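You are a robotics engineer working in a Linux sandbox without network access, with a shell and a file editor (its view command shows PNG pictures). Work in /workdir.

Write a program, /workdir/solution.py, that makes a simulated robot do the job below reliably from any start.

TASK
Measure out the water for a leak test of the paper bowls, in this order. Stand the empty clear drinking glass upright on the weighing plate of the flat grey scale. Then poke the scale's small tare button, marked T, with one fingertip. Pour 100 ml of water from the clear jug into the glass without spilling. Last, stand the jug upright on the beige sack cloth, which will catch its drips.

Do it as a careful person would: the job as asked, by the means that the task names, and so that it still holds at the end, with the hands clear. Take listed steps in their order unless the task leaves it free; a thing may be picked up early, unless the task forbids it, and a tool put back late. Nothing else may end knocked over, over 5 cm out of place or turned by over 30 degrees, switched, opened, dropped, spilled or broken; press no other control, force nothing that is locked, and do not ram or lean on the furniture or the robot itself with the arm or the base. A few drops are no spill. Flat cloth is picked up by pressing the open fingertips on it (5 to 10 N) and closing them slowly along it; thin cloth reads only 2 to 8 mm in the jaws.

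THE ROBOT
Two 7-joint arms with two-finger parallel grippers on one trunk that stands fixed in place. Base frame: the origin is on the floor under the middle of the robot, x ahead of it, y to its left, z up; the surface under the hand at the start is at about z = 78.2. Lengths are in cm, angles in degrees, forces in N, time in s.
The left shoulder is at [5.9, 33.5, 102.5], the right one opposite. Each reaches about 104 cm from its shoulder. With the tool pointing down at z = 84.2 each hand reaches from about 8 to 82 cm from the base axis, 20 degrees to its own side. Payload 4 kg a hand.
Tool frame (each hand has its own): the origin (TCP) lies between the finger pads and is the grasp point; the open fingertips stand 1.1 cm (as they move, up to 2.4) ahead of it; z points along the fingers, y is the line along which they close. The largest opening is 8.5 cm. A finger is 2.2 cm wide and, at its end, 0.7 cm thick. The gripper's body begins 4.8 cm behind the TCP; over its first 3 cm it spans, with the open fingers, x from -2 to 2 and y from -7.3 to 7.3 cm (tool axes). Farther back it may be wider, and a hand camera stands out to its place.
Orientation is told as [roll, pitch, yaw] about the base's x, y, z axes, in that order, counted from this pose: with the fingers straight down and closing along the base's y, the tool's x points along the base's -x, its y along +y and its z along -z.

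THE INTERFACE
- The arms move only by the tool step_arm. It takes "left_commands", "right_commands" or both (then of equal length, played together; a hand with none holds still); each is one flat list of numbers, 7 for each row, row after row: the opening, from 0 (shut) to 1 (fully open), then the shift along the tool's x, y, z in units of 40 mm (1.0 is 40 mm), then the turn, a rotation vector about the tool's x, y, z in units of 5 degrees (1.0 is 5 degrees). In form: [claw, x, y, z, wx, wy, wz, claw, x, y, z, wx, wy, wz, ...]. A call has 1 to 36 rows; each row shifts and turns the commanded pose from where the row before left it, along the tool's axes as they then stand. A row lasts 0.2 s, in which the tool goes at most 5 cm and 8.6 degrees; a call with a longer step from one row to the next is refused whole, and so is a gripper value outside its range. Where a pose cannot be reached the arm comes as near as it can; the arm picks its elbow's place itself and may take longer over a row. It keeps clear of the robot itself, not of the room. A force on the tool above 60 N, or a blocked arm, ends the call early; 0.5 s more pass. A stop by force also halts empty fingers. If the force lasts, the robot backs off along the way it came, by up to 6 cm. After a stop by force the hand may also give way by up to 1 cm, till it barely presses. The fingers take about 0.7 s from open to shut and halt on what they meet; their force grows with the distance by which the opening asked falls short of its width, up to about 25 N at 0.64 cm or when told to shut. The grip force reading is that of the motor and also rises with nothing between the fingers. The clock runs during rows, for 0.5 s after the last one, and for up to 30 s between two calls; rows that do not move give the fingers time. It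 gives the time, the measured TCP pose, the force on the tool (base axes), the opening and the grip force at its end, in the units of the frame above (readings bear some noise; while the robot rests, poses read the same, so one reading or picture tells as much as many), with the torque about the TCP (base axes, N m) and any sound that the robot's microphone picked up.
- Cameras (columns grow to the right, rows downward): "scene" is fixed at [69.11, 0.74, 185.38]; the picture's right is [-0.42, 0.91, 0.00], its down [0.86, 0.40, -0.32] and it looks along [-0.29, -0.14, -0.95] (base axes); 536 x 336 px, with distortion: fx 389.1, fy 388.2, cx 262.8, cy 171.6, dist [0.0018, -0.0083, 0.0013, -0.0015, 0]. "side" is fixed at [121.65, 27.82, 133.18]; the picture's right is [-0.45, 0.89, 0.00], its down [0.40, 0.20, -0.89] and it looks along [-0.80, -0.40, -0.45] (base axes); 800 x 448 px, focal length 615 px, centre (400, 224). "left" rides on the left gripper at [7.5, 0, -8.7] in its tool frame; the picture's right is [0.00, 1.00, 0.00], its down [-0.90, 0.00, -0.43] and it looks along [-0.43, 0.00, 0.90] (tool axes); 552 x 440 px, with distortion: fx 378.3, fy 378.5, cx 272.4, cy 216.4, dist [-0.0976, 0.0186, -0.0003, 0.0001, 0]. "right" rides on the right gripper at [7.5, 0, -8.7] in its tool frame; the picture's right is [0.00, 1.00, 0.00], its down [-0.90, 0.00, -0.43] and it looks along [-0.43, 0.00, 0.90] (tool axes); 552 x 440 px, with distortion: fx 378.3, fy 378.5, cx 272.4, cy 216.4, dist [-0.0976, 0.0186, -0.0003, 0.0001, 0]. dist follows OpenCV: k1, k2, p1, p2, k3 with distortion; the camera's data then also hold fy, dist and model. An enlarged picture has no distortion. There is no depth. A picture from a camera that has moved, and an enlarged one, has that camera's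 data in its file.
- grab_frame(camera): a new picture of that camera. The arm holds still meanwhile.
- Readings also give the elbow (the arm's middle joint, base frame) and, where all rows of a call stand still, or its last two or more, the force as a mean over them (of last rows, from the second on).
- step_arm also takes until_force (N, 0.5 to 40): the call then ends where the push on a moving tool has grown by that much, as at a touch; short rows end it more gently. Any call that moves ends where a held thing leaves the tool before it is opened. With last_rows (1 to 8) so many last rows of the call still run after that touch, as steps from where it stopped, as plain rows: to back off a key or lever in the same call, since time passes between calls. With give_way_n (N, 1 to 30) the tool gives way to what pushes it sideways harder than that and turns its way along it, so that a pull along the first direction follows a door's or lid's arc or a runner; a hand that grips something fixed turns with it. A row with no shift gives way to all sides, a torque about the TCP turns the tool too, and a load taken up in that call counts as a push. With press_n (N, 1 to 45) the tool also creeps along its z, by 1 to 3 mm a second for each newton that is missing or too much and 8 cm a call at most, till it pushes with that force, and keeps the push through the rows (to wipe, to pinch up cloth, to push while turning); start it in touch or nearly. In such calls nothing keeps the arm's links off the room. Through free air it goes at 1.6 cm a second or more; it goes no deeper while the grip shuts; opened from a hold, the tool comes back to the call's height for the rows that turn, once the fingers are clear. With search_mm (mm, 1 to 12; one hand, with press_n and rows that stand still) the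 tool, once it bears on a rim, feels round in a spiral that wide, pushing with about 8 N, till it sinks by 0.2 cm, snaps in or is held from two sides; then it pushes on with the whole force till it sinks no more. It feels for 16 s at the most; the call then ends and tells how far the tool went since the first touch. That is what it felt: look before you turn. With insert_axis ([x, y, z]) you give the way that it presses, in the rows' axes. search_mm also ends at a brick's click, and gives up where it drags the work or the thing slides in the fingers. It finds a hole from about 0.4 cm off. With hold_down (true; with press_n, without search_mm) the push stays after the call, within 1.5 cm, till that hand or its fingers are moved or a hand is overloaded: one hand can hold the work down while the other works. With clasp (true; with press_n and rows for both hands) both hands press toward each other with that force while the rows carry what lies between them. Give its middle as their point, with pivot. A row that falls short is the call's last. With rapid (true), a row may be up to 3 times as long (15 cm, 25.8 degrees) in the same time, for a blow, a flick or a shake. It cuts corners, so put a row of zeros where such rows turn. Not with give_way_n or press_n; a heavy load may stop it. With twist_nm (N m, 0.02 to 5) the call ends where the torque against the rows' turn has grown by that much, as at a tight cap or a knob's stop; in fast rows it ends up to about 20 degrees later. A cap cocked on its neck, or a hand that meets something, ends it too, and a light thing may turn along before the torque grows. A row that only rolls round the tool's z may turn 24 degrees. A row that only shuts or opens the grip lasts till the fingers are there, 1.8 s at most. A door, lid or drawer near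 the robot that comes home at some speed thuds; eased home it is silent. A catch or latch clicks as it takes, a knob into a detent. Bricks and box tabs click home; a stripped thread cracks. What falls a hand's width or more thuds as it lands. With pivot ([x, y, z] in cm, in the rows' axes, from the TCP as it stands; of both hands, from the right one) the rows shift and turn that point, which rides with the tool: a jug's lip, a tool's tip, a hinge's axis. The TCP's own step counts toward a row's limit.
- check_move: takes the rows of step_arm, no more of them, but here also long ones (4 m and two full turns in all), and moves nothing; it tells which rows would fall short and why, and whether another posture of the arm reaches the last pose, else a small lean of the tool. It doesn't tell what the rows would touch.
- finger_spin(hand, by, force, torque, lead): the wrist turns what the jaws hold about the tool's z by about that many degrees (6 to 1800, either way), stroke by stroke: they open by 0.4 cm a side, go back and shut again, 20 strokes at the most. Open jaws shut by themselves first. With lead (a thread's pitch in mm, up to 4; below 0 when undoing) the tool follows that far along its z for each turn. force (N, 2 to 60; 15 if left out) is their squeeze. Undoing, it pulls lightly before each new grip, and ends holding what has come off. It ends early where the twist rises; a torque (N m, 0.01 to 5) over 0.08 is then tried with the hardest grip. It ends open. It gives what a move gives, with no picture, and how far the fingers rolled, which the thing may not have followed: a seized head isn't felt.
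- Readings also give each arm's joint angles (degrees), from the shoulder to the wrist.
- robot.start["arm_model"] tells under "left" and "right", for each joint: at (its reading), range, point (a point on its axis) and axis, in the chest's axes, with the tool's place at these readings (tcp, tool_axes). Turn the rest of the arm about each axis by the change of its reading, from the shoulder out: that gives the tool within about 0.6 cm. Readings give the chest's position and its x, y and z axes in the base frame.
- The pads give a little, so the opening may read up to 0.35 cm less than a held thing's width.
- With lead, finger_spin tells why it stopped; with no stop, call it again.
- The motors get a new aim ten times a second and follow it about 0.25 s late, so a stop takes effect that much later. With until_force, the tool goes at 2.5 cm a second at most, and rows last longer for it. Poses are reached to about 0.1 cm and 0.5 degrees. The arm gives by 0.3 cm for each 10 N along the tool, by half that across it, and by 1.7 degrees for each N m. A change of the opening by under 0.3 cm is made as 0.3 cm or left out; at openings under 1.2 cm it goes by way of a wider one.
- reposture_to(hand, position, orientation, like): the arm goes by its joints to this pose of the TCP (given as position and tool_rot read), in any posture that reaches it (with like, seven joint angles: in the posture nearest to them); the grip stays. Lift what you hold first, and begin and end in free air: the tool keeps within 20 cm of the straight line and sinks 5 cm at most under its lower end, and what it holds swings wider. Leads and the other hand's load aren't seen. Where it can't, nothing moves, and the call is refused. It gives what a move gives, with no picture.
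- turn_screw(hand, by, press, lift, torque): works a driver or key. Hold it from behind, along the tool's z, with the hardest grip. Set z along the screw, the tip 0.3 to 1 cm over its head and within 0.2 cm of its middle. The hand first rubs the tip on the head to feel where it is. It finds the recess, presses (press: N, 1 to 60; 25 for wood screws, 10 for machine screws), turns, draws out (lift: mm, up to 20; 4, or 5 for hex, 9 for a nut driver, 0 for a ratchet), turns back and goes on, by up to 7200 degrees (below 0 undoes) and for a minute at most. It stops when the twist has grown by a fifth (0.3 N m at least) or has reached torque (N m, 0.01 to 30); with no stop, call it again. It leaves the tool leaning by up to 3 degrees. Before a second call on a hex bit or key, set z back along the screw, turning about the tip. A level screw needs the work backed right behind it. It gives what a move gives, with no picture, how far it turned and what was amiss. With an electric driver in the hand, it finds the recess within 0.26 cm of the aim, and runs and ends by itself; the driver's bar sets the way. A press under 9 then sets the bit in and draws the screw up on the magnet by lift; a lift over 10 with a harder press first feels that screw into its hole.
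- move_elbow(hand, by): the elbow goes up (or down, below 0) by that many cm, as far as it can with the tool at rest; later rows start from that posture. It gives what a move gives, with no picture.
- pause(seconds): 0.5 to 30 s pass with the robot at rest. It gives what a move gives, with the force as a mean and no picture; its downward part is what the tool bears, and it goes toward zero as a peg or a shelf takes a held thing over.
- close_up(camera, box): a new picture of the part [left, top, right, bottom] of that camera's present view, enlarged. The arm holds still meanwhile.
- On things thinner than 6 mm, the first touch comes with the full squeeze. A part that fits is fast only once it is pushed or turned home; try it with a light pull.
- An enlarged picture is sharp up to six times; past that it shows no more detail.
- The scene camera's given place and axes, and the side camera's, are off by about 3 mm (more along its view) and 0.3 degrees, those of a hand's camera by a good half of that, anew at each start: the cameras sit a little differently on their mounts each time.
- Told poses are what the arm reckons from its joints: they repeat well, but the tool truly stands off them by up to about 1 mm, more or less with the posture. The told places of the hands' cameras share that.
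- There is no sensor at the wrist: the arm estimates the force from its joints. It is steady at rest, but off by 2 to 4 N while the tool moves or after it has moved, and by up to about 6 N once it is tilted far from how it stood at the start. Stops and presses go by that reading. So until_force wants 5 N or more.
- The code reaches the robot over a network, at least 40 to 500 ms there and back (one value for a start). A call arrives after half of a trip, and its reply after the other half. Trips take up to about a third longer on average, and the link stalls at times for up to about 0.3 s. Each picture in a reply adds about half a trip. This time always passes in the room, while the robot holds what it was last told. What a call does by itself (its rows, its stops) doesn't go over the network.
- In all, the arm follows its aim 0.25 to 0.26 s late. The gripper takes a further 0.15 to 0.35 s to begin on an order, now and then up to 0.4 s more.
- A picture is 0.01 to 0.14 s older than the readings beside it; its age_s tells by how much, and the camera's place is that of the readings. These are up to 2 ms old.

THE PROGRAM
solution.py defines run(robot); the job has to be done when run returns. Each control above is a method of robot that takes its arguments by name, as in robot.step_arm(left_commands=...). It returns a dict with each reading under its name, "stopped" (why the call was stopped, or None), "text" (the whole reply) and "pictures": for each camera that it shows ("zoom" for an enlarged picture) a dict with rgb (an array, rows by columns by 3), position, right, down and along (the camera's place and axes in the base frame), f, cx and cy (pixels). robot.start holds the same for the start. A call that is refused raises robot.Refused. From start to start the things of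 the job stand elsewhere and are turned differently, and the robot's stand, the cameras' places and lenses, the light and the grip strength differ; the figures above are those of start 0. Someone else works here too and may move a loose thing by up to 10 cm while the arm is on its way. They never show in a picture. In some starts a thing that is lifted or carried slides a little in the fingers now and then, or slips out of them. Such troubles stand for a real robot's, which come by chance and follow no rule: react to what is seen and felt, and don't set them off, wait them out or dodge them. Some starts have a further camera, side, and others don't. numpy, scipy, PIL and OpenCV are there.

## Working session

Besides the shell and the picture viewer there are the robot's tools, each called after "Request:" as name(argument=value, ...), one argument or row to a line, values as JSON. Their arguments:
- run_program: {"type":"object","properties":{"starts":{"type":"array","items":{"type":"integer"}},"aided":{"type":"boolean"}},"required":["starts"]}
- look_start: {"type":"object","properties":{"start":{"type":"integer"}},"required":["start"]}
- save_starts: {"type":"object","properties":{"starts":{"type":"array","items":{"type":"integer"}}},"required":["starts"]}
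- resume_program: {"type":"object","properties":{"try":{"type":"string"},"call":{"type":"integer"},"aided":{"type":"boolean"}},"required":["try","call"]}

Start 0 reads:
clock: 0.0
left_position: [42.55, 17.38, 110.81]
left_tool_rot: [0.0, 0.0, 0.0]
left_ft_force: [0.0, 0.0, 0.0]
left_wrist_torque: [0.0, 0.0, 0.0]
left_width: 8.51
left_finger_force: 0.1
left_joint angles: [-8.2, 15.6, -42.2, 81.0, 10.4, 87.3, 146.6]
left_elbow: [16.7, 35.19, 143.09]
right_position: [40.23, -22.33, 111.34]
right_tool_rot: [0.1, -0.1, -0.3]
right_ft_force: [0.0, 0.0, 0.0]
right_wrist_torque: [0.0, 0.0, 0.0]
right_width: 8.51
right_finger_force: 0.1
right_joint angles: [-39.0, 20.0, -78.4, 86.1, 19.6, 89.7, 141.0]
right_elbow: [16.1, -42.5, 142.21]
chest position: [-0.0, 0.0, 102.51]
chest axes: [[1.0, -0.0002, 0.0], [0.0002, 1.0, 0.0], [0.0, 0.0, 1.0]]
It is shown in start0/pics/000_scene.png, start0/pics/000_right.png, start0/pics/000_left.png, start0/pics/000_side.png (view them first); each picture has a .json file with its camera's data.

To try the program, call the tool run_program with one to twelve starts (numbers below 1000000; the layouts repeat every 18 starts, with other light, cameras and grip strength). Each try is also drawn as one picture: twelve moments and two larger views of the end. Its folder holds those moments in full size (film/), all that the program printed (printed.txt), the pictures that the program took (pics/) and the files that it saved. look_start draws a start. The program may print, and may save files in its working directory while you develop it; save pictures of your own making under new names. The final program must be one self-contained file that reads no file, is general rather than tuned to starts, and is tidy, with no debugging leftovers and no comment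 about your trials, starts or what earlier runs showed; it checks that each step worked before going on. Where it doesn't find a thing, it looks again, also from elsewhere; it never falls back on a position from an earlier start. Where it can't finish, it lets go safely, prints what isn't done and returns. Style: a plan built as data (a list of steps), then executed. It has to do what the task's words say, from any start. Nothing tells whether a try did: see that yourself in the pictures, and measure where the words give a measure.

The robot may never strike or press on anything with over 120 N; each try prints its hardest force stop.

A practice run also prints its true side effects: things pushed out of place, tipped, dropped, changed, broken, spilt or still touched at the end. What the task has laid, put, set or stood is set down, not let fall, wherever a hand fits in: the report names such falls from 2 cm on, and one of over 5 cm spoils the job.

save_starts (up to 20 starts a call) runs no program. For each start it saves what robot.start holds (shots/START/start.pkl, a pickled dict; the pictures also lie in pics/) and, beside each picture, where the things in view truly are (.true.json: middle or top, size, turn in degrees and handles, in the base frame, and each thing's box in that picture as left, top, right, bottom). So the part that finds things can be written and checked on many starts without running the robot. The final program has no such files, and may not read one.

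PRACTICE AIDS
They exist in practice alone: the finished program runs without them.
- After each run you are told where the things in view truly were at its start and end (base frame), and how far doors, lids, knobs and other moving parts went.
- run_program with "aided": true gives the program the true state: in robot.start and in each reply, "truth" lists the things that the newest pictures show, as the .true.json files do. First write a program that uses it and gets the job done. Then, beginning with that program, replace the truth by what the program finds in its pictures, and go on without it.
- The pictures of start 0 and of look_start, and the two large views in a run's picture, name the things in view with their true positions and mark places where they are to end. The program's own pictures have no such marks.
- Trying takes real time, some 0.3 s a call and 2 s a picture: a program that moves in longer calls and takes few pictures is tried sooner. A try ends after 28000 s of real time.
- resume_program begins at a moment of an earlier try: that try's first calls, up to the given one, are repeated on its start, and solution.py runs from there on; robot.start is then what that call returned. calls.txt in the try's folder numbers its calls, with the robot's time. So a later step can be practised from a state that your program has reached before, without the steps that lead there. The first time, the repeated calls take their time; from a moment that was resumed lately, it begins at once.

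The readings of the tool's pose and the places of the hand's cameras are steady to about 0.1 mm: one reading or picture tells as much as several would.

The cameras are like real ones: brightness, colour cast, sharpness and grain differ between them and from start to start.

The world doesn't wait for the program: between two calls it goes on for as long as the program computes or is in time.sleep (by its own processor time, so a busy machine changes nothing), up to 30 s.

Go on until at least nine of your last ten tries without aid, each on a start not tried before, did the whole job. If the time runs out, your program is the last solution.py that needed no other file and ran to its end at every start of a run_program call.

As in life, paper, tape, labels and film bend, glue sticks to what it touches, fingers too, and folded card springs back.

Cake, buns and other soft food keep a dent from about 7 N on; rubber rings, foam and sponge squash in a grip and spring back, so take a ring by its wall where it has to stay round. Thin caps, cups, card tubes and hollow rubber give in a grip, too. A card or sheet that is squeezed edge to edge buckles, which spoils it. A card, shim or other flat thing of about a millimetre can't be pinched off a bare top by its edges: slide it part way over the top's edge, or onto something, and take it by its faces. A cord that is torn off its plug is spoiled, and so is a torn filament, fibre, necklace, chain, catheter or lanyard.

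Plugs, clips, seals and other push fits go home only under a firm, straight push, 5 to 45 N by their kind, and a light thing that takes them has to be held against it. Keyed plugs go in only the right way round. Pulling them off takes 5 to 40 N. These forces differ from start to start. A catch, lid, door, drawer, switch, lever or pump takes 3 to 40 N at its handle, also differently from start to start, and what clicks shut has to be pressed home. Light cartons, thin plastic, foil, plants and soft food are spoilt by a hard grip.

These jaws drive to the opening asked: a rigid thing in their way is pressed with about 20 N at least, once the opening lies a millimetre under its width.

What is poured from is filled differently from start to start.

```bash
cd /workdir; ls -laR . | head -50; cat start0/pics/*.json; nproc; free -g; python3 -V; pip list 2>/dev/null
```

```text
.:
total 16
drwxr-xr-x  4 agent agent 4096 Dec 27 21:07 .
drwxr-xr-x 22 root  root  4096 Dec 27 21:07 ..
drwxr-xr-x  2 agent agent 4096 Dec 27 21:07 pics
drwxr-xr-x  3 agent agent 4096 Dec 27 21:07 start0

./pics:
total 8
drwxr-xr-x 2 agent agent 4096 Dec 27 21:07 .
drwxr-xr-x 4 agent agent 4096 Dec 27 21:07 ..

./start0:
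total 12
drwxr-xr-x 3 agent agent 4096 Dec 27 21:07 .
drwxr-xr-x 4 agent agent 4096 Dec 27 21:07 ..
drwxr-xr-x 2 agent agent 4096 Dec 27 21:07 pics

./start0/pics:
total 1540
drwxr-xr-x 2 agent agent   4096 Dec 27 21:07 .
drwxr-xr-x 3 agent agent   4096 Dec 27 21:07 ..
-rw-r--r-- 1 agent agent    268 Jan  1  1970 000_left.json
-rw-r--r-- 1 agent agent 383965 Jan  1  1970 000_left.png
-rw-r--r-- 1 agent agent    270 Jan  1  1970 000_right.json
-rw-r--r-- 1 agent agent 361953 Jan  1  1970 000_right.png
-rw-r--r-- 1 agent agent    274 Jan  1  1970 000_scene.json
-rw-r--r-- 1 agent agent 264455 Jan  1  1970 000_scene.png
-rw-r--r-- 1 agent agent    195 Jan  1  1970 000_side.json
-rw-r--r-- 1 agent agent 536307 Jan  1  1970 000_side.png
{"position": [35.08, 17.42, 119.51], "right": [0.0008, 1.0, 0.0005], "down": [0.9025, -0.001, 0.4305], "along": [0.4305, 0.0, -0.9025], "f": 378.3, "cx": 272.4, "cy": 216.4, "fy": 378.5, "dist": [-0.0976, 0.0186, -0.0003, 0.0001, 0], "model": "radial", "age_s": 0.112}{"position": [32.65, -22.3, 120.1], "right": [0.0055, 1.0, 0.0013], "down": [0.9019, -0.0055, 0.432], "along": [0.432, -0.0013, -0.9019], "f": 378.3, "cx": 272.4, "cy": 216.4, "fy": 378.5, "dist": [-0.0976, 0.0186, -0.0003, 0.0001, 0], "model": "radial", "age_s": 0.094}{"position": [69.11, 0.74, 185.38], "right": [-0.4218, 0.9067, 0.0], "down": [0.8577, 0.3989, -0.3244], "along": [-0.2941, -0.1368, -0.9459], "f": 389.1, "cx": 262.8, "cy": 171.6, "fy": 388.2, "dist": [0.0018, -0.0083, 0.0013, -0.0015, 0], "model": "radial", "age_s": 0.102}{"position": [121.65, 27.82, 133.18], "right": [-0.4509, 0.8926, 0.0], "down": [0.399, 0.2015, -0.8945], "along": [-0.7984, -0.4034, -0.447], "f": 615.4, "cx": 400.0, "cy": 224.0, "age_s": 0.104}2
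               total        used        free      shared  buff/cache   available
Mem:               3           0           3           0           0           3
Swap:              0           0           0
Python 3.13.15
```

View /workdir/start0/pics/000_scene.png

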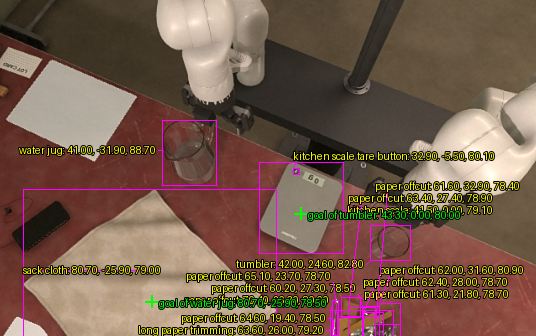

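View /workdir/start0/pics/000_side.png

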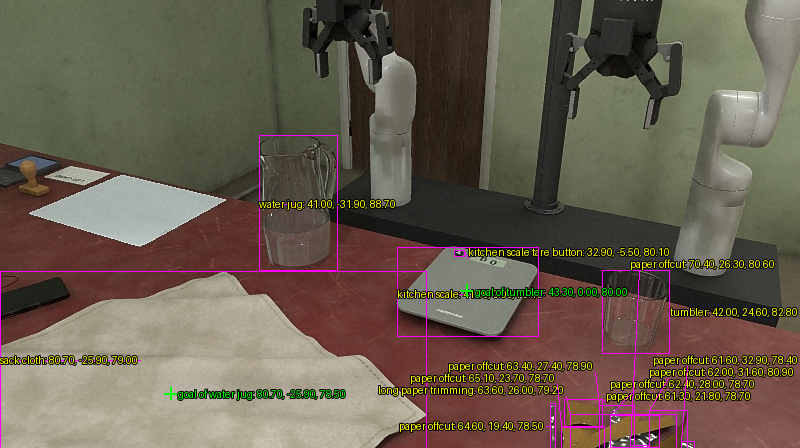

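View /workdir/start0/pics/000_left.png

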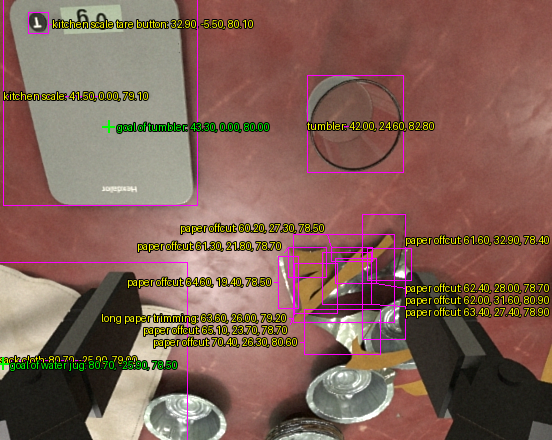

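View /workdir/start0/pics/000_right.png

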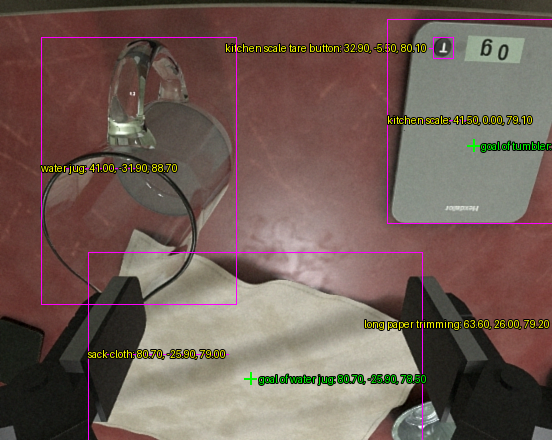

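Request:
save_starts(
  starts=[0,1,2,3,4,5,6,7,8,9,10,11,12,13,14,15,16,17],
)

```text
shots/0: start.pkl, pics/000_scene.true.json, pics/000_right.true.json, pics/000_left.true.json, pics/000_side.true.json
shots/1: start.pkl, pics/000_scene.true.json, pics/000_right.true.json, pics/000_left.true.json, pics/000_side.true.json
shots/2: start.pkl, pics/000_scene.true.json, pics/000_right.true.json, pics/000_left.true.json, pics/000_side.true.json
shots/3: start.pkl, pics/000_scene.true.json, pics/000_right.true.json, pics/000_left.true.json, pics/000_side.true.json
shots/4: start.pkl, pics/000_scene.true.json, pics/000_right.true.json, pics/000_left.true.json, pics/000_side.true.json
shots/5: start.pkl, pics/000_scene.true.json, pics/000_right.true.json, pics/000_left.true.json, pics/000_side.true.json
shots/6: start.pkl, pics/000_scene.true.json, pics/000_right.true.json, pics/000_left.true.json, pics/000_side.true.json
shots/7: start.pkl, pics/000_scene.true.json, pics/000_right.true.json, pics/000_left.true.json, pics/000_side.true.json
shots/8: start.pkl, pics/000_scene.true.json, pics/000_right.true.json, pics/000_left.true.json, pics/000_side.true.json
shots/9: start.pkl, pics/000_scene.true.json, pics/000_right.true.json, pics/000_left.true.json, pics/000_side.true.json
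shots/10: start.pkl, pics/000_scene.true.json, pics/000_right.true.json, pics/000_left.true.json, pics/000_side.true.json
shots/11: start.pkl, pics/000_scene.true.json, pics/000_right.true.json, pics/000_left.true.json, pics/000_side.true.json
shots/12: start.pkl, pics/000_scene.true.json, pics/000_right.true.json, pics/000_left.true.json, pics/000_side.true.json
shots/13: start.pkl, pics/000_scene.true.json, pics/000_right.true.json, pics/000_left.true.json, pics/000_side.true.json
shots/14: start.pkl, pics/000_scene.true.json, pics/000_right.true.json, pics/000_left.true.json, pics/000_side.true.json
shots/15: start.pkl, pics/000_scene.true.json, pics/000_right.true.json, pics/000_left.true.json, pics/000_side.true.json
shots/16: start.pkl, pics/000_scene.true.json, pics/000_right.true.json, pics/000_left.true.json, pics/000_side.true.json
shots/17: start.pkl, pics/000_scene.true.json, pics/000_right.true.json, pics/000_left.true.json, pics/000_side.true.json
```

```bash
cd /workdir; ls shots/0 shots/0/pics; cat shots/0/pics/000_scene.true.json | head -c 5000; echo; python3 -c "
import pickle
d=pickle.load(open('shots/0/start.pkl','rb'))
for k,v in d.items():
    if k=='pictures':
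        for c,p in v.items(): print(c,{a:(b if a!='rgb' else b.shape) for a,b in p.items()})
    else: print(k,v)
"; python3 -c "
import numpy,scipy,cv2,PIL; print(numpy.__version__,scipy.__version__,cv2.__version__,PIL.__version__)"; python3 -c "
import pkgutil; print([m.name for m in pkgutil.iter_modules() if 'site-packages' in str(m.module_finder)])"; which gcc g++ cc
```

```text
shots/0:
pics
start.pkl

shots/0/pics:
000_left.json
000_left.png
000_left.true.json
000_right.json
000_right.png
000_right.true.json
000_scene.json
000_scene.png
000_scene.true.json
000_side.json
000_side.png
000_side.true.json
{"time_s": 0.0, "things": [{"name": "tumbler", "centre": [42.0, 24.6, 82.8], "size": [8.0, 7.8, 9.2], "yaw": 173.0, "tilt": 0, "foot_top_z": [78.2, 87.4], "box": [370, 225, 410, 260]}, {"name": "kitchen scale pan", "top": [43.3, 0.0, 80.0], "size": [14.6, 14.0], "yaw": -90.0}, {"name": "kitchen scale tare button", "centre": [32.9, -5.5, 80.1], "handles": [[32.9, -5.5, 80.3]], "moves": "slides", "axis": [0.0, 0.0, -1.0], "now": -0.0, "shut_open": [0.0, 0.2], "box": [293, 168, 299, 174]}, {"name": "water jug", "centre": [41.0, -31.9, 88.7], "size": [17.5, 11.9, 21.0], "yaw": 174.0, "tilt": 0, "foot_top_z": [78.2, 99.2], "handles": [[33.0, -31.1, 91.6]], "box": [162, 120, 216, 185]}, {"name": "sack cloth", "centre": [80.7, -25.9, 79.0], "corners": [[107.5, -9.9, 78.8], [69.3, 5.0, 78.3], [54.2, -39.8, 78.5], [91.3, -57.5, 79.4]], "top_z": 81.4, "own_corners": [[69.3, 5.0, 78.3], [54.2, -39.8, 78.5], [91.3, -57.5, 79.4], [107.5, -9.9, 78.8]], "lies_open": 0.94, "box": [23, 189, 276, 346]}, {"name": "kitchen scale", "centre": [41.5, 0.0, 79.1], "size": [17.0, 22.0, 1.8], "yaw": -90.0, "tilt": 0, "foot_top_z": [78.2, 80.0], "box": [259, 162, 343, 253]}, {"name": "paper offcut",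 "centre": [61.3, 21.8, 78.7], "size": [4.8, 4.7, 1.0], "yaw": -89.0, "tilt": 3, "foot_top_z": [78.0, 79.4], "box": [341, 297, 360, 317]}, {"name": "paper offcut", "centre": [60.2, 27.3, 78.5], "size": [5.2, 2.5, 0.7], "yaw": -90.0, "tilt": 2, "foot_top_z": [78.1, 78.9], "box": [362, 306, 379, 316]}, {"name": "paper offcut", "centre": [64.6, 19.4, 78.5], "size": [2.3, 8.5, 0.8], "yaw": -86.0, "tilt": 7, "foot_top_z": [77.9, 79.2], "box": [332, 300, 338, 335]}, {"name": "long paper trimming", "centre": [63.6, 26.0, 79.2], "corners": [[71.0, 21.0, 78.5], [57.9, 32.5, 78.9], [56.8, 31.6, 79.0], [70.5, 20.2, 78.6]], "top_z": 79.6, "own_corners": [[56.8, 31.6, 79.0], [60.0, 27.0, 79.6], [71.0, 21.0, 78.5], [57.9, 32.5, 78.9]], "lies_open": 1.0, "box": [330, 310, 393, 345]}, {"name": "paper offcut", "centre": [62.4, 28.0, 78.7], "size": [5.7, 4.6, 0.9], "yaw": -90.0, "tilt": 9, "foot_top_z": [77.8, 79.6], "box": [363, 312, 383, 336]}, {"name": "paper offcut", "centre": [62.0, 31.6, 80.9], "size": [6.1, 16.2, 1.9], "yaw": -99.0, "tilt": 66, "foot_top_z": [77.6, 84.3], "box": [379, 303, 400, 346]}, {"name": "paper offcut", "centre": [65.1, 23.7, 78.7], "size": [7.0, 7.3, 0.6], "yaw": -90.0, "tilt": 6, "foot_top_z": [77.9, 79.5], "box": [337, 316, 362, 337]}, {"name": "paper offcut", "centre": [63.4, 27.4, 78.9], "size": [6.5, 9.3, 0.8], "yaw": -89.0, "tilt": 9, "foot_top_z": [77.7, 80.2], "box": [348, 307, 375, 341]}, {"name": "paper offcut", "centre": [61.6, 32.9, 78.4], "size": [7.5, 4.9, 0.7], "yaw": -90.0, "tilt": 6, "foot_top_z": [77.6, 79.2], "box": [375, 324, 400, 344]}, {"name": "paper offcut", "centre": [70.4, 26.3, 80.6], "size": [10.0, 8.7, 1.9], "yaw": -90.0, "tilt": 19, "foot_top_z": [77.7, 83.5], "box": [335, 342, 376, 346]}]}
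stopped None
text clock: 0.0
left_position: [42.55, 17.38, 110.81]
left_tool_rot: [0.0, 0.0, 0.0]
left_ft_force: [0.0, 0.0, 0.0]
left_wrist_torque: [0.0, 0.0, 0.0]
left_width: 8.51
left_finger_force: 0.1
left_joint angles: [-8.2, 15.6, -42.2, 81.0, 10.4, 87.3, 146.6]
left_elbow: [16.7, 35.19, 143.09]
right_position: [40.23, -22.33, 111.34]
right_tool_rot: [0.1, -0.1, -0.3]
right_ft_force: [0.0, 0.0, 0.0]
right_wrist_torque: [0.0, 0.0, 0.0]
right_width: 8.51
right_finger_force: 0.1
right_joint angles: [-39.0, 20.0, -78.4, 86.1, 19.6, 89.7, 141.0]
right_elbow: [16.1, -42.5, 142.21]
chest position: [-0.0, 0.0, 102.51]
chest axes: [[1.0, -0.0002, 0.0], [0.0002, 1.0, 0.0], [0.0, 0.0, 1.0]]
clock 0.0
left_position [42.55, 17.38, 110.81]
left_tool_rot [0.0, 0.0, 0.0]
left_ft_force [0.0, 0.0, 0.0]
left_wrist_torque [0.0, 0.0, 0.0]
left_width 8.51
left_finger_force 0.1
left_joint angles [-8.2, 15.6, -42.2, 81.0, 10.4, 87.3, 146.6]
left_elbow [16.7, 35.19, 143.09]
right_position [40.23, -22.33, 111.34]
right_tool_rot [0.1, -0.1, -0.3]
right_ft_force [0.0, 0.0, 0.0]
right_wrist_torque [0.0, 0.0, 0.0]
right_width 8.51
right_finger_force 0.1
right_joint angles [-39.0, 20.0, -78.4, 86.1, 19.6, 89.7, 141.0]
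right_elbow [16.1, -42.5, 142.21]
chest position [-0.0, 0.0, 102.51]
chest axes [[1.0, -0.0002, 0.0], [0.0002, 1.0, 0.0], [0.0, 0.0, 1.0]]
scene {'position': array([ 69.11,   0.74, 185.38]), 'right': array([-0.4218,  0.9067,  0.    ]), 'down': array([ 0.8577,  0.3989, -0.3244]), 'along': array([-0.2941, -0.1368, -0.9459]), 'f': 389.1, 'cx': 262.8, 'cy': 171.6, 'fy': 388.2, 'dist': array([ 0.0018, -0.0083,  0.0013, -0.0015,  0.    ]), 'model': 'radial', 'age_s': 0.102, 'rgb': (336, 536, 3)}
right {'position': array([ 32.65, -22.3 , 120.1 ]), 'right': array([0.0055, 1.    , 0.0013]), 'down': array([ 0.9019, -0.0055,  0.432 ]), 'along': array([ 0.432 , -0.0013, -0.9019]), 'f': 378.3, 'cx': 272.4, 'cy': 216.4, 'fy': 378.5, 'dist': array([-0.0976,  0.0186, -0.0003,  0.0001,  0.    ]), 'model': 'radial', 'age_s': 0.094, 'rgb': (440, 552, 3)}
left {'position': array([ 35.08,  17.42, 119.51]), 'right': array([8.e-04, 1.e+00, 5.e-04]), 'down': array([ 0.9025, -0.001 ,  0.4305]), 'along': array([ 0.4305,  0.    , -0.9025]), 'f': 378.3, 'cx': 272.4, 'cy': 216.4, 'fy': 378.5, 'dist': array([-0.0976,  0.0186, -0.0003,  0.0001,  0.    ]), 'model': 'radial', 'age_s': 0.112, 'rgb': (440, 552, 3)}
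side {'position': array([121.65,  27.82, 133.18]), 'right': array([-0.4509,  0.8926,  0.    ]), 'down': array([ 0.399 ,  0.2015, -0.8945]), 'along': array([-0.7984, -0.4034, -0.447 ]), 'f': 615.4, 'cx': 400.0, 'cy': 224.0, 'age_s': 0.104, 'rgb': (448, 800, 3)}
arm_model {'left': {'at': [-8.18, 15.64, -42.23, 81.01, 10.45, 87.32, 146.57], 'range': [[-175.0, 175.0], [-126.0, 126.0], [-175.0, 175.0], [2.0, 145.0], [-175.0, 175.0], [-117.0, 117.0], [-175.0, 175.0]], 'point': [[6.0, 33.0, -12.84], [5.92, 33.53, 0.0], [11.45, 34.97, 20.26], [16.72, 35.25, 40.63], [33.75, 23.24, 39.77], [42.57, 17.39, 39.28], [42.56, 17.38, 22.53]], 'axis': [[0.0, 0.0, -1.0], [-0.1423, 0.9898, 0.0], [0.2669, 0.0384, 0.963], [0.5352, 0.8251, -0.1812], [0.8333, -0.5508, -0.0468], [0.5514, 0.8342, -0.0001], [-0.0001, 0.0, -1.0]], 'slides': [False, False, False, False, False, False, False], 'tcp': [42.55, 17.38, 8.33], 'tool_axes': [[-1.0, 0.0006, 0.0001], [0.0006, 1.0, 0.0], [-0.0001, 0.0, -1.0]]}, 'right': {'at': [-39.04, 20.05, -78.44, 86.06, 19.63, 89.68, 140.96], 'range': [[-175.0, 175.0], [-126.0, 126.0], [-175.0, 175.0], [2.0, 145.0], [-175.0, 175.0], [-117.0, 117.0], [-175.0, 175.0]], 'point': [[6.0, -33.0, -12.84], [5.66, -33.42, 0.0], [10.86, -38.46, 19.76], [16.09, -42.53, 39.74], [31.96, -29.01, 39.87], [40.21, -22.36, 39.83], [40.22, -22.33, 23.09]], 'axis': [[0.0, 0.0, 1.0], [0.6298, 0.7767, 0.0], [-0.2663, 0.2159, -0.9394], [-0.5887, 0.7353, 0.3358], [-0.7798, -0.6261, 0.0039], [-0.6261, 0.7798, 0.0], [-0.0013, -0.001, 1.0]], 'slides': [False, False, False, False, False, False, False], 'tcp': [40.24, -22.32, 8.88], 'tool_axes': [[-1.0, 0.0048, -0.0013], [0.0048, 1.0, 0.001], [0.0013, 0.001, -1.0]]}}
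2.3.5 1.16.1 4.12.0 12.3.0
['OpenGL', 'PIL', 'absl', 'etils', 'fsspec', 'glfw', 'importlib_resources', 'mujoco', 'numpy', 'scipy', 'typing_extensions', 'zipp']which: no gcc in (/usr/local/sbin:/usr/local/bin:/usr/sbin:/usr/bin:/sbin:/bin)
which: no g++ in (/usr/local/sbin:/usr/local/bin:/usr/sbin:/usr/bin:/sbin:/bin)
which: no cc in (/usr/local/sbin:/usr/local/bin:/usr/sbin:/usr/bin:/sbin:/bin)
```

```bash
cd /workdir; mkdir -p dev; cat > dev/summ.py <<'E'
import pickle,json,glob,sys
import numpy as np
def truth(s):
    T={}
    for f in sorted(glob.glob(f'/workdir/shots/{s}/pics/*.true.json')):
        for t in json.load(open(f))['things']:
            T.setdefault(t['name'],t)
    return T
if __name__=='__main__':
  for s in map(int,sys.argv[1:]):
    d=pickle.load(open(f'shots/{s}/start.pkl','rb'))
    T=truth(s)
    print('==',s,list(d['pictures']),d['left_position'],d['right_position'],d['chest position'],d['pictures']['scene']['position'],d['pictures']['scene']['along'],d['pictures']['scene']['f'],d['pictures']['scene']['rgb'].shape,d['pictures']['left']['rgb'].shape,d['pictures']['left']['f'])
    for n,t in T.items():
        if 'paper' in n: continue
        print('   ',{k:v for k,v in t.items() if k not in('box','moves','axis','now','shut_open','own_corners','tilt')})
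E
python3 dev/summ.py $(seq 0 17)
```

```text
== 0 ['scene', 'right', 'left', 'side'] [42.55, 17.38, 110.81] [40.23, -22.33, 111.34] [-0.0, 0.0, 102.51] [ 69.11   0.74 185.38] [-0.2941 -0.1368 -0.9459] 389.1 (336, 536, 3) (440, 552, 3) 378.3
    {'name': 'tumbler', 'centre': [42.0, 24.6, 82.8], 'size': [8.0, 7.8, 9.2], 'yaw': 173.0, 'foot_top_z': [78.2, 87.4]}
    {'name': 'kitchen scale pan', 'top': [43.3, 0.0, 80.0], 'size': [14.6, 14.0], 'yaw': -90.0}
    {'name': 'kitchen scale tare button', 'centre': [32.9, -5.5, 80.1], 'handles': [[32.9, -5.5, 80.3]]}
    {'name': 'water jug', 'centre': [41.0, -31.9, 88.7], 'size': [17.5, 11.9, 21.0], 'yaw': 174.0, 'foot_top_z': [78.2, 99.2], 'handles': [[33.0, -31.1, 91.6]]}
    {'name': 'sack cloth', 'centre': [80.7, -25.9, 79.0], 'corners': [[107.5, -9.9, 78.8], [69.3, 5.0, 78.3], [54.2, -39.8, 78.5], [91.3, -57.5, 79.4]], 'top_z': 81.4, 'lies_open': 0.94}
    {'name': 'kitchen scale', 'centre': [41.5, 0.0, 79.1], 'size': [17.0, 22.0, 1.8], 'yaw': -90.0, 'foot_top_z': [78.2, 80.0]}
== 1 ['scene', 'right', 'left', 'side'] [41.27, 20.3, 111.28] [35.75, -11.64, 114.69] [-0.01, 0.02, 102.47] [ 74.8   -2.8  185.03] [-0.2905  0.021  -0.9566] 315.5 (336, 536, 3) (440, 552, 3) 378.3
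    {'name': 'tumbler', 'centre': [37.8, 26.5, 82.8], 'size': [8.0, 7.8, 9.2], 'yaw': -150.0, 'foot_top_z': [78.2, 87.4]}
    {'name': 'kitchen scale pan', 'top': [43.3, 5.0, 80.0], 'size': [14.6, 14.0], 'yaw': -90.0}
    {'name': 'kitchen scale tare button', 'centre': [32.9, -0.5, 80.1], 'handles': [[32.9, -0.5, 80.3]]}
    {'name': 'water jug', 'centre': [41.4, -17.9, 88.7], 'size': [17.5, 11.9, 21.0], 'yaw': -164.0, 'foot_top_z': [78.2, 99.2], 'handles': [[33.7, -20.1, 91.6]]}
    {'name': 'sack cloth', 'centre': [80.7, -20.9, 79.0], 'corners': [[107.5, -4.9, 78.8], [69.3, 10.0, 78.3], [54.2, -34.8, 78.5], [91.3, -52.5, 79.4]], 'top_z': 81.4, 'lies_open': 0.94}
    {'name': 'kitchen scale', 'centre': [41.5, 5.0, 79.1], 'size': [17.0, 22.0, 1.8], 'yaw': -90.0, 'foot_top_z': [78.2, 80.0]}
== 2 ['scene', 'right', 'left', 'side'] [35.24, 13.1, 118.21] [33.23, -17.77, 118.48] [0.01, 0.01, 102.49] [ 54.61 -44.02 216.62] [-0.0485  0.3054 -0.951 ] 456.8 (336, 536, 3) (440, 552, 3) 378.3
    {'name': 'tumbler', 'centre': [51.9, 21.3, 82.8], 'size': [8.0, 7.8, 9.2], 'yaw': 93.0, 'foot_top_z': [78.2, 87.4]}
    {'name': 'kitchen scale pan', 'top': [48.3, 5.0, 80.0], 'size': [14.6, 14.0], 'yaw': -90.0}
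    {'name': 'kitchen scale tare button', 'centre': [37.9, -0.5, 80.1], 'handles': [[37.9, -0.5, 80.3]]}
    {'name': 'water jug', 'centre': [40.5, -30.1, 88.7], 'size': [17.5, 11.9, 21.0], 'yaw': -4.0, 'foot_top_z': [78.2, 99.2], 'handles': [[48.5, -30.7, 91.6]]}
    {'name': 'sack cloth', 'centre': [85.7, -20.9, 79.0], 'corners': [[112.5, -4.9, 78.8], [74.3, 10.0, 78.3], [59.2, -34.9, 78.5], [96.3, -52.5, 79.4]], 'top_z': 81.4, 'lies_open': 0.94}
    {'name': 'kitchen scale', 'centre': [46.5, 5.0, 79.1], 'size': [17.0, 22.0, 1.8], 'yaw': -90.0, 'foot_top_z': [78.2, 80.0]}
== 3 ['scene', 'right', 'left', 'side'] [31.41, 20.85, 121.4] [36.7, -8.11, 117.4] [-0.01, 0.01, 102.48] [ 56.89  19.39 231.52] [-0.1707 -0.1465 -0.9744] 456.8 (336, 536, 3) (440, 552, 3) 378.3
    {'name': 'tumbler', 'centre': [30.0, 43.5, 82.8], 'size': [8.0, 7.8, 9.2], 'yaw': -149.0, 'foot_top_z': [78.2, 87.4]}
    {'name': 'kitchen scale pan', 'top': [38.3, 0.0, 80.0], 'size': [14.6, 14.0], 'yaw': -90.0}
    {'name': 'kitchen scale tare button', 'centre': [27.9, -5.5, 80.1], 'handles': [[27.9, -5.5, 80.3]]}
    {'name': 'water jug', 'centre': [34.0, -34.0, 88.7], 'size': [17.5, 11.9, 21.0], 'yaw': -35.0, 'foot_top_z': [78.2, 99.2], 'handles': [[40.6, -38.5, 91.6]]}
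    {'name': 'sack cloth', 'centre': [75.7, -25.9, 79.0], 'corners': [[102.5, -9.9, 78.8], [64.3, 5.0, 78.3], [49.2, -39.8, 78.5], [86.3, -57.5, 79.4]], 'top_z': 81.4, 'lies_open': 0.94}
    {'name': 'kitchen scale', 'centre': [36.5, 0.0, 79.1], 'size': [17.0, 22.0, 1.8], 'yaw': -90.0, 'foot_top_z': [78.2, 80.0]}
== 4 ['scene', 'right', 'left', 'side'] [40.59, 21.63, 114.63] [34.85, -14.35, 119.15] [0.02, -0.01, 102.5] [ 62.94  17.48 188.92] [-0.1113 -0.1996 -0.9735] 405.6 (336, 536, 3) (440, 552, 3) 378.3
    {'name': 'tumbler', 'centre': [39.1, 35.5, 82.8], 'size': [8.0, 7.8, 9.2], 'yaw': 33.0, 'foot_top_z': [78.2, 87.4]}
    {'name': 'kitchen scale pan', 'top': [43.3, 5.0, 80.0], 'size': [14.6, 14.0], 'yaw': -90.0}
    {'name': 'kitchen scale tare button', 'centre': [32.9, -0.5, 80.1], 'handles': [[32.9, -0.5, 80.3]]}
    {'name': 'water jug', 'centre': [44.7, -25.9, 88.7], 'size': [17.5, 11.9, 21.0], 'yaw': -88.0, 'foot_top_z': [78.2, 99.2], 'handles': [[45.0, -33.9, 91.6]]}
    {'name': 'sack cloth', 'centre': [80.7, -20.9, 79.0], 'corners': [[107.5, -4.9, 78.8], [69.3, 10.0, 78.3], [54.2, -34.8, 78.5], [91.3, -52.5, 79.4]], 'top_z': 81.4, 'lies_open': 0.94}
    {'name': 'kitchen scale', 'centre': [41.5, 5.0, 79.1], 'size': [17.0, 22.0, 1.8], 'yaw': -90.0, 'foot_top_z': [78.2, 80.0]}
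== 5 ['scene', 'right', 'left', 'side'] [42.05, 18.52, 113.13] [40.37, -21.98, 114.94] [0.01, -0.0, 102.49] [ 67.94 -34.7  178.41] [-0.2995  0.2282 -0.9264] 305.5 (336, 536, 3) (440, 552, 3) 378.3
    {'name': 'tumbler', 'centre': [44.8, 24.3, 82.8], 'size': [8.0, 7.8, 9.2], 'yaw': 146.0, 'foot_top_z': [78.2, 87.4]}
    {'name': 'kitchen scale pan', 'top': [43.3, 5.0, 80.0], 'size': [14.6, 14.0], 'yaw': -90.0}
    {'name': 'kitchen scale tare button', 'centre': [32.9, -0.5, 80.1], 'handles': [[32.9, -0.5, 80.3]]}
    {'name': 'water jug', 'centre': [45.5, -37.7, 88.7], 'size': [17.5, 11.9, 21.0], 'yaw': 87.0, 'foot_top_z': [78.2, 99.2], 'handles': [[45.9, -29.7, 91.6]]}
    {'name': 'sack cloth', 'centre': [80.7, -20.9, 79.0], 'corners': [[107.5, -4.9, 78.8], [69.3, 10.0, 78.3], [54.2, -34.8, 78.5], [91.3, -52.5, 79.4]], 'top_z': 81.4, 'lies_open': 0.94}
    {'name': 'kitchen scale', 'centre': [41.5, 5.0, 79.1], 'size': [17.0, 22.0, 1.8], 'yaw': -90.0, 'foot_top_z': [78.2, 80.0]}
== 6 ['scene', 'right', 'left', 'side'] [33.86, 16.56, 119.38] [43.59, -14.74, 113.59] [-0.02, 0.0, 102.48] [ 49.68 -13.18 188.02] [-0.0551  0.0758 -0.9956] 296.6 (336, 536, 3) (440, 552, 3) 378.3
    {'name': 'tumbler', 'centre': [46.4, 24.0, 82.8], 'size': [8.0, 7.8, 9.2], 'yaw': 112.0, 'foot_top_z': [78.2, 87.4]}
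    {'name': 'kitchen scale pan', 'top': [43.3, 5.0, 80.0], 'size': [14.6, 14.0], 'yaw': -90.0}
    {'name': 'kitchen scale tare button', 'centre': [32.9, -0.5, 80.1], 'handles': [[32.9, -0.5, 80.3]]}
    {'name': 'water jug', 'centre': [39.4, -30.1, 88.7], 'size': [17.5, 11.9, 21.0], 'yaw': -47.0, 'foot_top_z': [78.2, 99.2], 'handles': [[45.0, -35.9, 91.6]]}
    {'name': 'sack cloth', 'centre': [80.7, -20.9, 79.0], 'corners': [[107.5, -4.9, 78.8], [69.3, 10.0, 78.3], [54.2, -34.8, 78.5], [91.3, -52.5, 79.4]], 'top_z': 81.4, 'lies_open': 0.94}
    {'name': 'kitchen scale', 'centre': [41.5, 5.0, 79.1], 'size': [17.0, 22.0, 1.8], 'yaw': -90.0, 'foot_top_z': [78.2, 80.0]}
== 7 ['scene', 'right', 'left', 'side'] [36.55, 8.9, 118.03] [39.62, -23.25, 114.35] [-0.0, -0.03, 102.48] [ 61.43  -2.68 185.06] [-0.2558 -0.1566 -0.9539] 401.5 (336, 536, 3) (440, 552, 3) 378.3
    {'name': 'tumbler', 'centre': [34.9, 16.6, 82.8], 'size': [8.0, 7.8, 9.2], 'yaw': -98.0, 'foot_top_z': [78.2, 87.4]}
    {'name': 'kitchen scale pan', 'top': [38.3, 0.0, 80.0], 'size': [14.6, 14.0], 'yaw': -90.0}
    {'name': 'kitchen scale tare button', 'centre': [27.9, -5.5, 80.1], 'handles': [[27.9, -5.5, 80.3]]}
    {'name': 'water jug', 'centre': [35.5, -30.8, 88.7], 'size': [17.5, 11.9, 21.0], 'yaw': 165.0, 'foot_top_z': [78.2, 99.2], 'handles': [[27.7, -28.7, 91.6]]}
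    {'name': 'sack cloth', 'centre': [75.7, -25.9, 79.0], 'corners': [[102.5, -9.9, 78.8], [64.3, 5.0, 78.3], [49.2, -39.8, 78.5], [86.3, -57.5, 79.4]], 'top_z': 81.4, 'lies_open': 0.94}
    {'name': 'kitchen scale', 'centre': [36.5, 0.0, 79.1], 'size': [17.0, 22.0, 1.8], 'yaw': -90.0, 'foot_top_z': [78.2, 80.0]}
== 8 ['scene', 'right', 'left', 'side'] [40.82, 21.07, 115.48] [35.54, -12.32, 116.91] [-0.02, -0.0, 102.48] [ 68.35 -10.77 187.02] [-0.2116 -0.01   -0.9773] 301.2 (336, 536, 3) (440, 552, 3) 378.3
    {'name': 'tumbler', 'centre': [42.9, 42.5, 82.8], 'size': [8.0, 7.8, 9.2], 'yaw': -32.0, 'foot_top_z': [78.2, 87.4]}
    {'name': 'kitchen scale pan', 'top': [43.3, 5.0, 80.0], 'size': [14.6, 14.0], 'yaw': -90.0}
    {'name': 'kitchen scale tare button', 'centre': [32.9, -0.5, 80.1], 'handles': [[32.9, -0.5, 80.3]]}
    {'name': 'water jug', 'centre': [37.8, -29.1, 88.7], 'size': [17.5, 11.9, 21.0], 'yaw': 132.0, 'foot_top_z': [78.2, 99.2], 'handles': [[32.3, -23.2, 91.6]]}
    {'name': 'sack cloth', 'centre': [80.7, -20.9, 79.0], 'corners': [[107.5, -4.9, 78.8], [69.3, 10.0, 78.3], [54.2, -34.8, 78.5], [91.3, -52.5, 79.4]], 'top_z': 81.4, 'lies_open': 0.94}
    {'name': 'kitchen scale', 'centre': [41.5, 5.0, 79.1], 'size': [17.0, 22.0, 1.8], 'yaw': -90.0, 'foot_top_z': [78.2, 80.0]}
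== 9 ['scene', 'right', 'left', 'side'] [40.68, 21.41, 116.6] [41.28, -20.23, 112.82] [-0.01, 0.0, 102.49] [ 13.17   5.69 181.89] [ 0.3962 -0.072  -0.9153] 280.6 (336, 536, 3) (440, 552, 3) 378.3
    {'name': 'tumbler', 'centre': [38.5, 23.1, 82.8], 'size': [8.0, 7.8, 9.2], 'yaw': 91.0, 'foot_top_z': [78.2, 87.4]}
    {'name': 'kitchen scale pan', 'top': [48.3, 5.0, 80.0], 'size': [14.6, 14.0], 'yaw': -90.0}
    {'name': 'kitchen scale tare button', 'centre': [37.9, -0.5, 80.1], 'handles': [[37.9, -0.5, 80.3]]}
    {'name': 'water jug', 'centre': [48.5, -16.9, 88.7], 'size': [17.5, 11.9, 21.0], 'yaw': 17.0, 'foot_top_z': [78.2, 99.2], 'handles': [[56.2, -14.5, 91.6]]}
    {'name': 'sack cloth', 'centre': [85.7, -20.9, 79.0], 'corners': [[112.5, -4.9, 78.8], [74.3, 10.0, 78.3], [59.2, -34.9, 78.5], [96.3, -52.5, 79.4]], 'top_z': 81.4, 'lies_open': 0.94}
    {'name': 'kitchen scale', 'centre': [46.5, 5.0, 79.1], 'size': [17.0, 22.0, 1.8], 'yaw': -90.0, 'foot_top_z': [78.2, 80.0]}
== 10 ['scene', 'right', 'left', 'side'] [39.77, 23.07, 116.4] [43.36, -15.42, 112.1] [0.0, -0.0, 102.46] [ 71.64 -13.79 187.3 ] [-0.2988  0.0626 -0.9523] 287.3 (336, 536, 3) (440, 552, 3) 378.3
    {'name': 'tumbler', 'centre': [34.0, 35.2, 82.8], 'size': [8.0, 7.8, 9.2], 'yaw': -155.0, 'foot_top_z': [78.2, 87.4]}
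    {'name': 'kitchen scale pan', 'top': [43.3, 10.0, 80.0], 'size': [14.6, 14.0], 'yaw': -90.0}
    {'name': 'kitchen scale tare button', 'centre': [32.9, 4.5, 80.1], 'handles': [[32.9, 4.5, 80.3]]}
    {'name': 'water jug', 'centre': [46.6, -32.0, 88.7], 'size': [17.5, 11.9, 21.0], 'yaw': 96.0, 'foot_top_z': [78.2, 99.2], 'handles': [[45.7, -24.0, 91.6]]}
    {'name': 'sack cloth', 'centre': [80.7, -15.9, 79.0], 'corners': [[107.5, 0.1, 78.8], [69.3, 15.0, 78.3], [54.2, -29.8, 78.5], [91.3, -47.5, 79.4]], 'top_z': 81.4, 'lies_open': 0.94}
    {'name': 'kitchen scale', 'centre': [41.5, 10.0, 79.1], 'size': [17.0, 22.0, 1.8], 'yaw': -90.0, 'foot_top_z': [78.2, 80.0]}
== 11 ['scene', 'right', 'left', 'side'] [46.91, 41.6, 112.5] [36.96, -6.95, 118.99] [-0.02, -0.01, 102.48] [ 28.61 -13.45 191.33] [ 0.1959  0.126  -0.9725] 321.6 (336, 536, 3) (440, 552, 3) 378.3
    {'name': 'tumbler', 'centre': [35.1, 44.2, 82.8], 'size': [8.0, 7.8, 9.2], 'yaw': -56.0, 'foot_top_z': [78.2, 87.4]}
    {'name': 'kitchen scale pan', 'top': [38.3, 10.0, 80.0], 'size': [14.6, 14.0], 'yaw': -90.0}
    {'name': 'kitchen scale tare button', 'centre': [27.9, 4.5, 80.1], 'handles': [[27.9, 4.5, 80.3]]}
    {'name': 'water jug', 'centre': [33.8, -25.2, 88.7], 'size': [17.5, 11.9, 21.0], 'yaw': -3.0, 'foot_top_z': [78.2, 99.2], 'handles': [[41.8, -25.7, 91.6]]}
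    {'name': 'sack cloth', 'centre': [75.7, -15.9, 79.0], 'corners': [[102.5, 0.1, 78.8], [64.3, 15.0, 78.3], [49.2, -29.8, 78.5], [86.3, -47.5, 79.4]], 'top_z': 81.4, 'lies_open': 0.94}
== 12 ['scene', 'right', 'left', 'side'] [34.07, 16.05, 118.22] [36.29, -10.08, 119.41] [0.01, 0.0, 102.46] [ 66.69   8.83 186.59] [-0.2973 -0.1733 -0.9389] 453.8 (336, 536, 3) (440, 552, 3) 378.3
    {'name': 'tumbler', 'centre': [45.0, 27.0, 82.8], 'size': [8.0, 7.8, 9.2], 'yaw': -159.0, 'foot_top_z': [78.2, 87.4]}
    {'name': 'kitchen scale pan', 'top': [38.3, 5.0, 80.0], 'size': [14.6, 14.0], 'yaw': -90.0}
    {'name': 'kitchen scale tare button', 'centre': [27.9, -0.5, 80.1], 'handles': [[27.9, -0.5, 80.3]]}
    {'name': 'water jug', 'centre': [38.6, -20.0, 88.7], 'size': [17.5, 11.9, 21.0], 'yaw': -136.0, 'foot_top_z': [78.2, 99.2], 'handles': [[32.8, -25.6, 91.6]]}
    {'name': 'sack cloth', 'centre': [75.7, -20.9, 79.0], 'corners': [[102.5, -4.9, 78.8], [64.3, 10.0, 78.3], [49.2, -34.8, 78.5], [86.3, -52.5, 79.4]], 'top_z': 81.4, 'lies_open': 0.94}
    {'name': 'kitchen scale', 'centre': [36.5, 5.0, 79.1], 'size': [17.0, 22.0, 1.8], 'yaw': -90.0, 'foot_top_z': [78.2, 80.0]}
== 13 ['scene', 'right', 'left', 'side'] [33.91, 16.23, 119.35] [35.34, -12.86, 119.74] [-0.01, 0.0, 102.48] [ 78.26  -9.09 186.77] [-0.2576  0.0426 -0.9653] 307.7 (336, 536, 3) (440, 552, 3) 378.3
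    {'name': 'tumbler', 'centre': [51.4, 27.9, 82.8], 'size': [8.0, 7.8, 9.2], 'yaw': -114.0, 'foot_top_z': [78.2, 87.4]}
    {'name': 'kitchen scale pan', 'top': [48.3, 0.0, 80.0], 'size': [14.6, 14.0], 'yaw': -90.0}
    {'name': 'kitchen scale tare button', 'centre': [37.9, -5.5, 80.1], 'handles': [[37.9, -5.5, 80.3]]}
    {'name': 'water jug', 'centre': [46.6, -29.7, 88.7], 'size': [17.5, 11.9, 21.0], 'yaw': -127.0, 'foot_top_z': [78.2, 99.2], 'handles': [[41.7, -36.2, 91.6]]}
    {'name': 'sack cloth', 'centre': [85.7, -25.9, 79.0], 'corners': [[112.5, -9.9, 78.8], [74.3, 5.0, 78.3], [59.2, -39.9, 78.5], [96.3, -57.5, 79.4]], 'top_z': 81.4, 'lies_open': 0.94}
    {'name': 'kitchen scale', 'centre': [46.5, 0.0, 79.1], 'size': [17.0, 22.0, 1.8], 'yaw': -90.0, 'foot_top_z': [78.2, 80.0]}
== 14 ['scene', 'right', 'left', 'side'] [41.75, 19.21, 112.66] [42.52, -17.56, 114.31] [0.01, 0.0, 102.49] [ 80.16 -23.43 186.65] [-0.3758  0.1048 -0.9208] 318.6 (336, 536, 3) (440, 552, 3) 378.3
    {'name': 'tumbler', 'centre': [33.9, 28.7, 82.8], 'size': [8.0, 7.8, 9.2], 'yaw': 33.0, 'foot_top_z': [78.2, 87.4]}
    {'name': 'kitchen scale pan', 'top': [43.3, 5.0, 80.0], 'size': [14.6, 14.0], 'yaw': -90.0}
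    {'name': 'kitchen scale tare button', 'centre': [32.9, -0.5, 80.1], 'handles': [[32.9, -0.5, 80.3]]}
    {'name': 'water jug', 'centre': [41.0, -40.6, 88.7], 'size': [17.5, 11.9, 21.0], 'yaw': 163.0, 'foot_top_z': [78.2, 99.2], 'handles': [[33.3, -38.2, 91.6]]}
    {'name': 'sack cloth', 'centre': [80.7, -20.9, 79.0], 'corners': [[107.5, -4.9, 78.8], [69.3, 10.0, 78.3], [54.2, -34.8, 78.5], [91.3, -52.5, 79.4]], 'top_z': 81.4, 'lies_open': 0.94}
    {'name': 'kitchen scale', 'centre': [41.5, 5.0, 79.1], 'size': [17.0, 22.0, 1.8], 'yaw': -90.0, 'foot_top_z': [78.2, 80.0]}
== 15 ['scene', 'right', 'left', 'side'] [39.69, 23.24, 112.28] [36.19, -10.37, 115.76] [0.0, -0.01, 102.46] [ 56.2   12.1  189.32] [-0.0971 -0.1334 -0.9863] 402.3 (336, 536, 3) (440, 552, 3) 378.3
    {'name': 'tumbler', 'centre': [42.1, 35.7, 82.8], 'size': [8.0, 7.8, 9.2], 'yaw': 43.0, 'foot_top_z': [78.2, 87.4]}
    {'name': 'kitchen scale pan', 'top': [43.3, 5.0, 80.0], 'size': [14.6, 14.0], 'yaw': -90.0}
    {'name': 'kitchen scale tare button', 'centre': [32.9, -0.5, 80.1], 'handles': [[32.9, -0.5, 80.3]]}
    {'name': 'water jug', 'centre': [42.0, -24.4, 88.7], 'size': [17.5, 11.9, 21.0], 'yaw': 132.0, 'foot_top_z': [78.2, 99.2], 'handles': [[36.6, -18.4, 91.6]]}
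    {'name': 'sack cloth', 'centre': [80.7, -20.9, 79.0], 'corners': [[107.5, -4.9, 78.8], [69.3, 10.0, 78.3], [54.2, -34.8, 78.5], [91.3, -52.5, 79.4]], 'top_z': 81.4, 'lies_open': 0.94}
    {'name': 'kitchen scale', 'centre': [41.5, 5.0, 79.1], 'size': [17.0, 22.0, 1.8], 'yaw': -90.0, 'foot_top_z': [78.2, 80.0]}
== 16 ['scene', 'right', 'left', 'side'] [41.21, 20.35, 116.47] [43.14, -15.84, 113.76] [0.01, -0.0, 102.49] [ 54.89  -2.55 186.87] [-0.0338  0.0369 -0.9987] 272.0 (336, 536, 3) (440, 552, 3) 378.3
    {'name': 'tumbler', 'centre': [48.4, 26.7, 82.8], 'size': [8.0, 7.8, 9.2], 'yaw': 180.0, 'foot_top_z': [78.2, 87.4]}
    {'name': 'kitchen scale pan', 'top': [48.3, 10.0, 80.0], 'size': [14.6, 14.0], 'yaw': -90.0}
    {'name': 'kitchen scale tare button', 'centre': [37.9, 4.5, 80.1], 'handles': [[37.9, 4.5, 80.3]]}
    {'name': 'water jug', 'centre': [41.4, -19.4, 88.7], 'size': [17.5, 11.9, 21.0], 'yaw': -45.0, 'foot_top_z': [78.2, 99.2], 'handles': [[47.1, -25.1, 91.6]]}
    {'name': 'sack cloth', 'centre': [85.7, -15.9, 79.0], 'corners': [[112.5, 0.1, 78.8], [74.3, 15.0, 78.3], [59.2, -29.9, 78.5], [96.3, -47.5, 79.4]], 'top_z': 81.4, 'lies_open': 0.94}
    {'name': 'kitchen scale', 'centre': [46.5, 10.0, 79.1], 'size': [17.0, 22.0, 1.8], 'yaw': -90.0, 'foot_top_z': [78.2, 80.0]}
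== 17 ['scene', 'right', 'left', 'side'] [42.06, 18.57, 113.16] [34.7, -14.62, 120.15] [0.01, 0.01, 102.5] [ 68.1   -8.43 186.07] [-0.2187  0.0263 -0.9754] 298.0 (336, 536, 3) (440, 552, 3) 378.3
    {'name': 'tumbler', 'centre': [48.6, 20.7, 82.8], 'size': [8.0, 7.8, 9.2], 'yaw': -40.0, 'foot_top_z': [78.2, 87.4]}
    {'name': 'kitchen scale pan', 'top': [43.3, 5.0, 80.0], 'size': [14.6, 14.0], 'yaw': -90.0}
    {'name': 'kitchen scale tare button', 'centre': [32.9, -0.5, 80.1], 'handles': [[32.9, -0.5, 80.3]]}
    {'name': 'water jug', 'centre': [41.3, -25.9, 88.7], 'size': [17.5, 11.9, 21.0], 'yaw': -76.0, 'foot_top_z': [78.2, 99.2], 'handles': [[43.3, -33.7, 91.6]]}
    {'name': 'sack cloth', 'centre': [80.7, -20.9, 79.0], 'corners': [[107.5, -4.9, 78.8], [69.3, 10.0, 78.3], [54.2, -34.8, 78.5], [91.3, -52.5, 79.4]], 'top_z': 81.4, 'lies_open': 0.94}
    {'name': 'kitchen scale', 'centre': [41.5, 5.0, 79.1], 'size': [17.0, 22.0, 1.8], 'yaw': -90.0, 'foot_top_z': [78.2, 80.0]}
```

```bash
cd /workdir; cat > dev/mont.py <<'E'
import pickle,sys,cv2,numpy as np
def mont(ims,cols,w=None):
    h=max(i.shape[0] for i in ims);w=max(i.shape[1] for i in ims)
    rows=(len(ims)+cols-1)//cols
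    M=np.zeros((rows*h,cols*w,3),np.uint8)
    for k,i in enumerate(ims):
        M[k//cols*h:k//cols*h+i.shape[0],k%cols*w:k%cols*w+i.shape[1]]=i
    return M
if __name__=='__main__':
    cam=sys.argv[1];out=sys.argv[2];ims=[]
    for s in map(int,sys.argv[3:]):
        d=pickle.load(open(f'shots/{s}/start.pkl','rb'))
        if cam not in d['pictures']: continue
        im=d['pictures'][cam]['rgb'][:,:,::-1].copy()
        cv2.putText(im,str(s),(5,20),0,.7,(0,255,255),2);ims.append(im)
    cv2.imwrite(out,mont(ims,3))
E
python3 dev/mont.py scene dev/a.png $(seq 0 8); python3 dev/mont.py scene dev/b.png $(seq 9 17)
```

```text
(no output)
```

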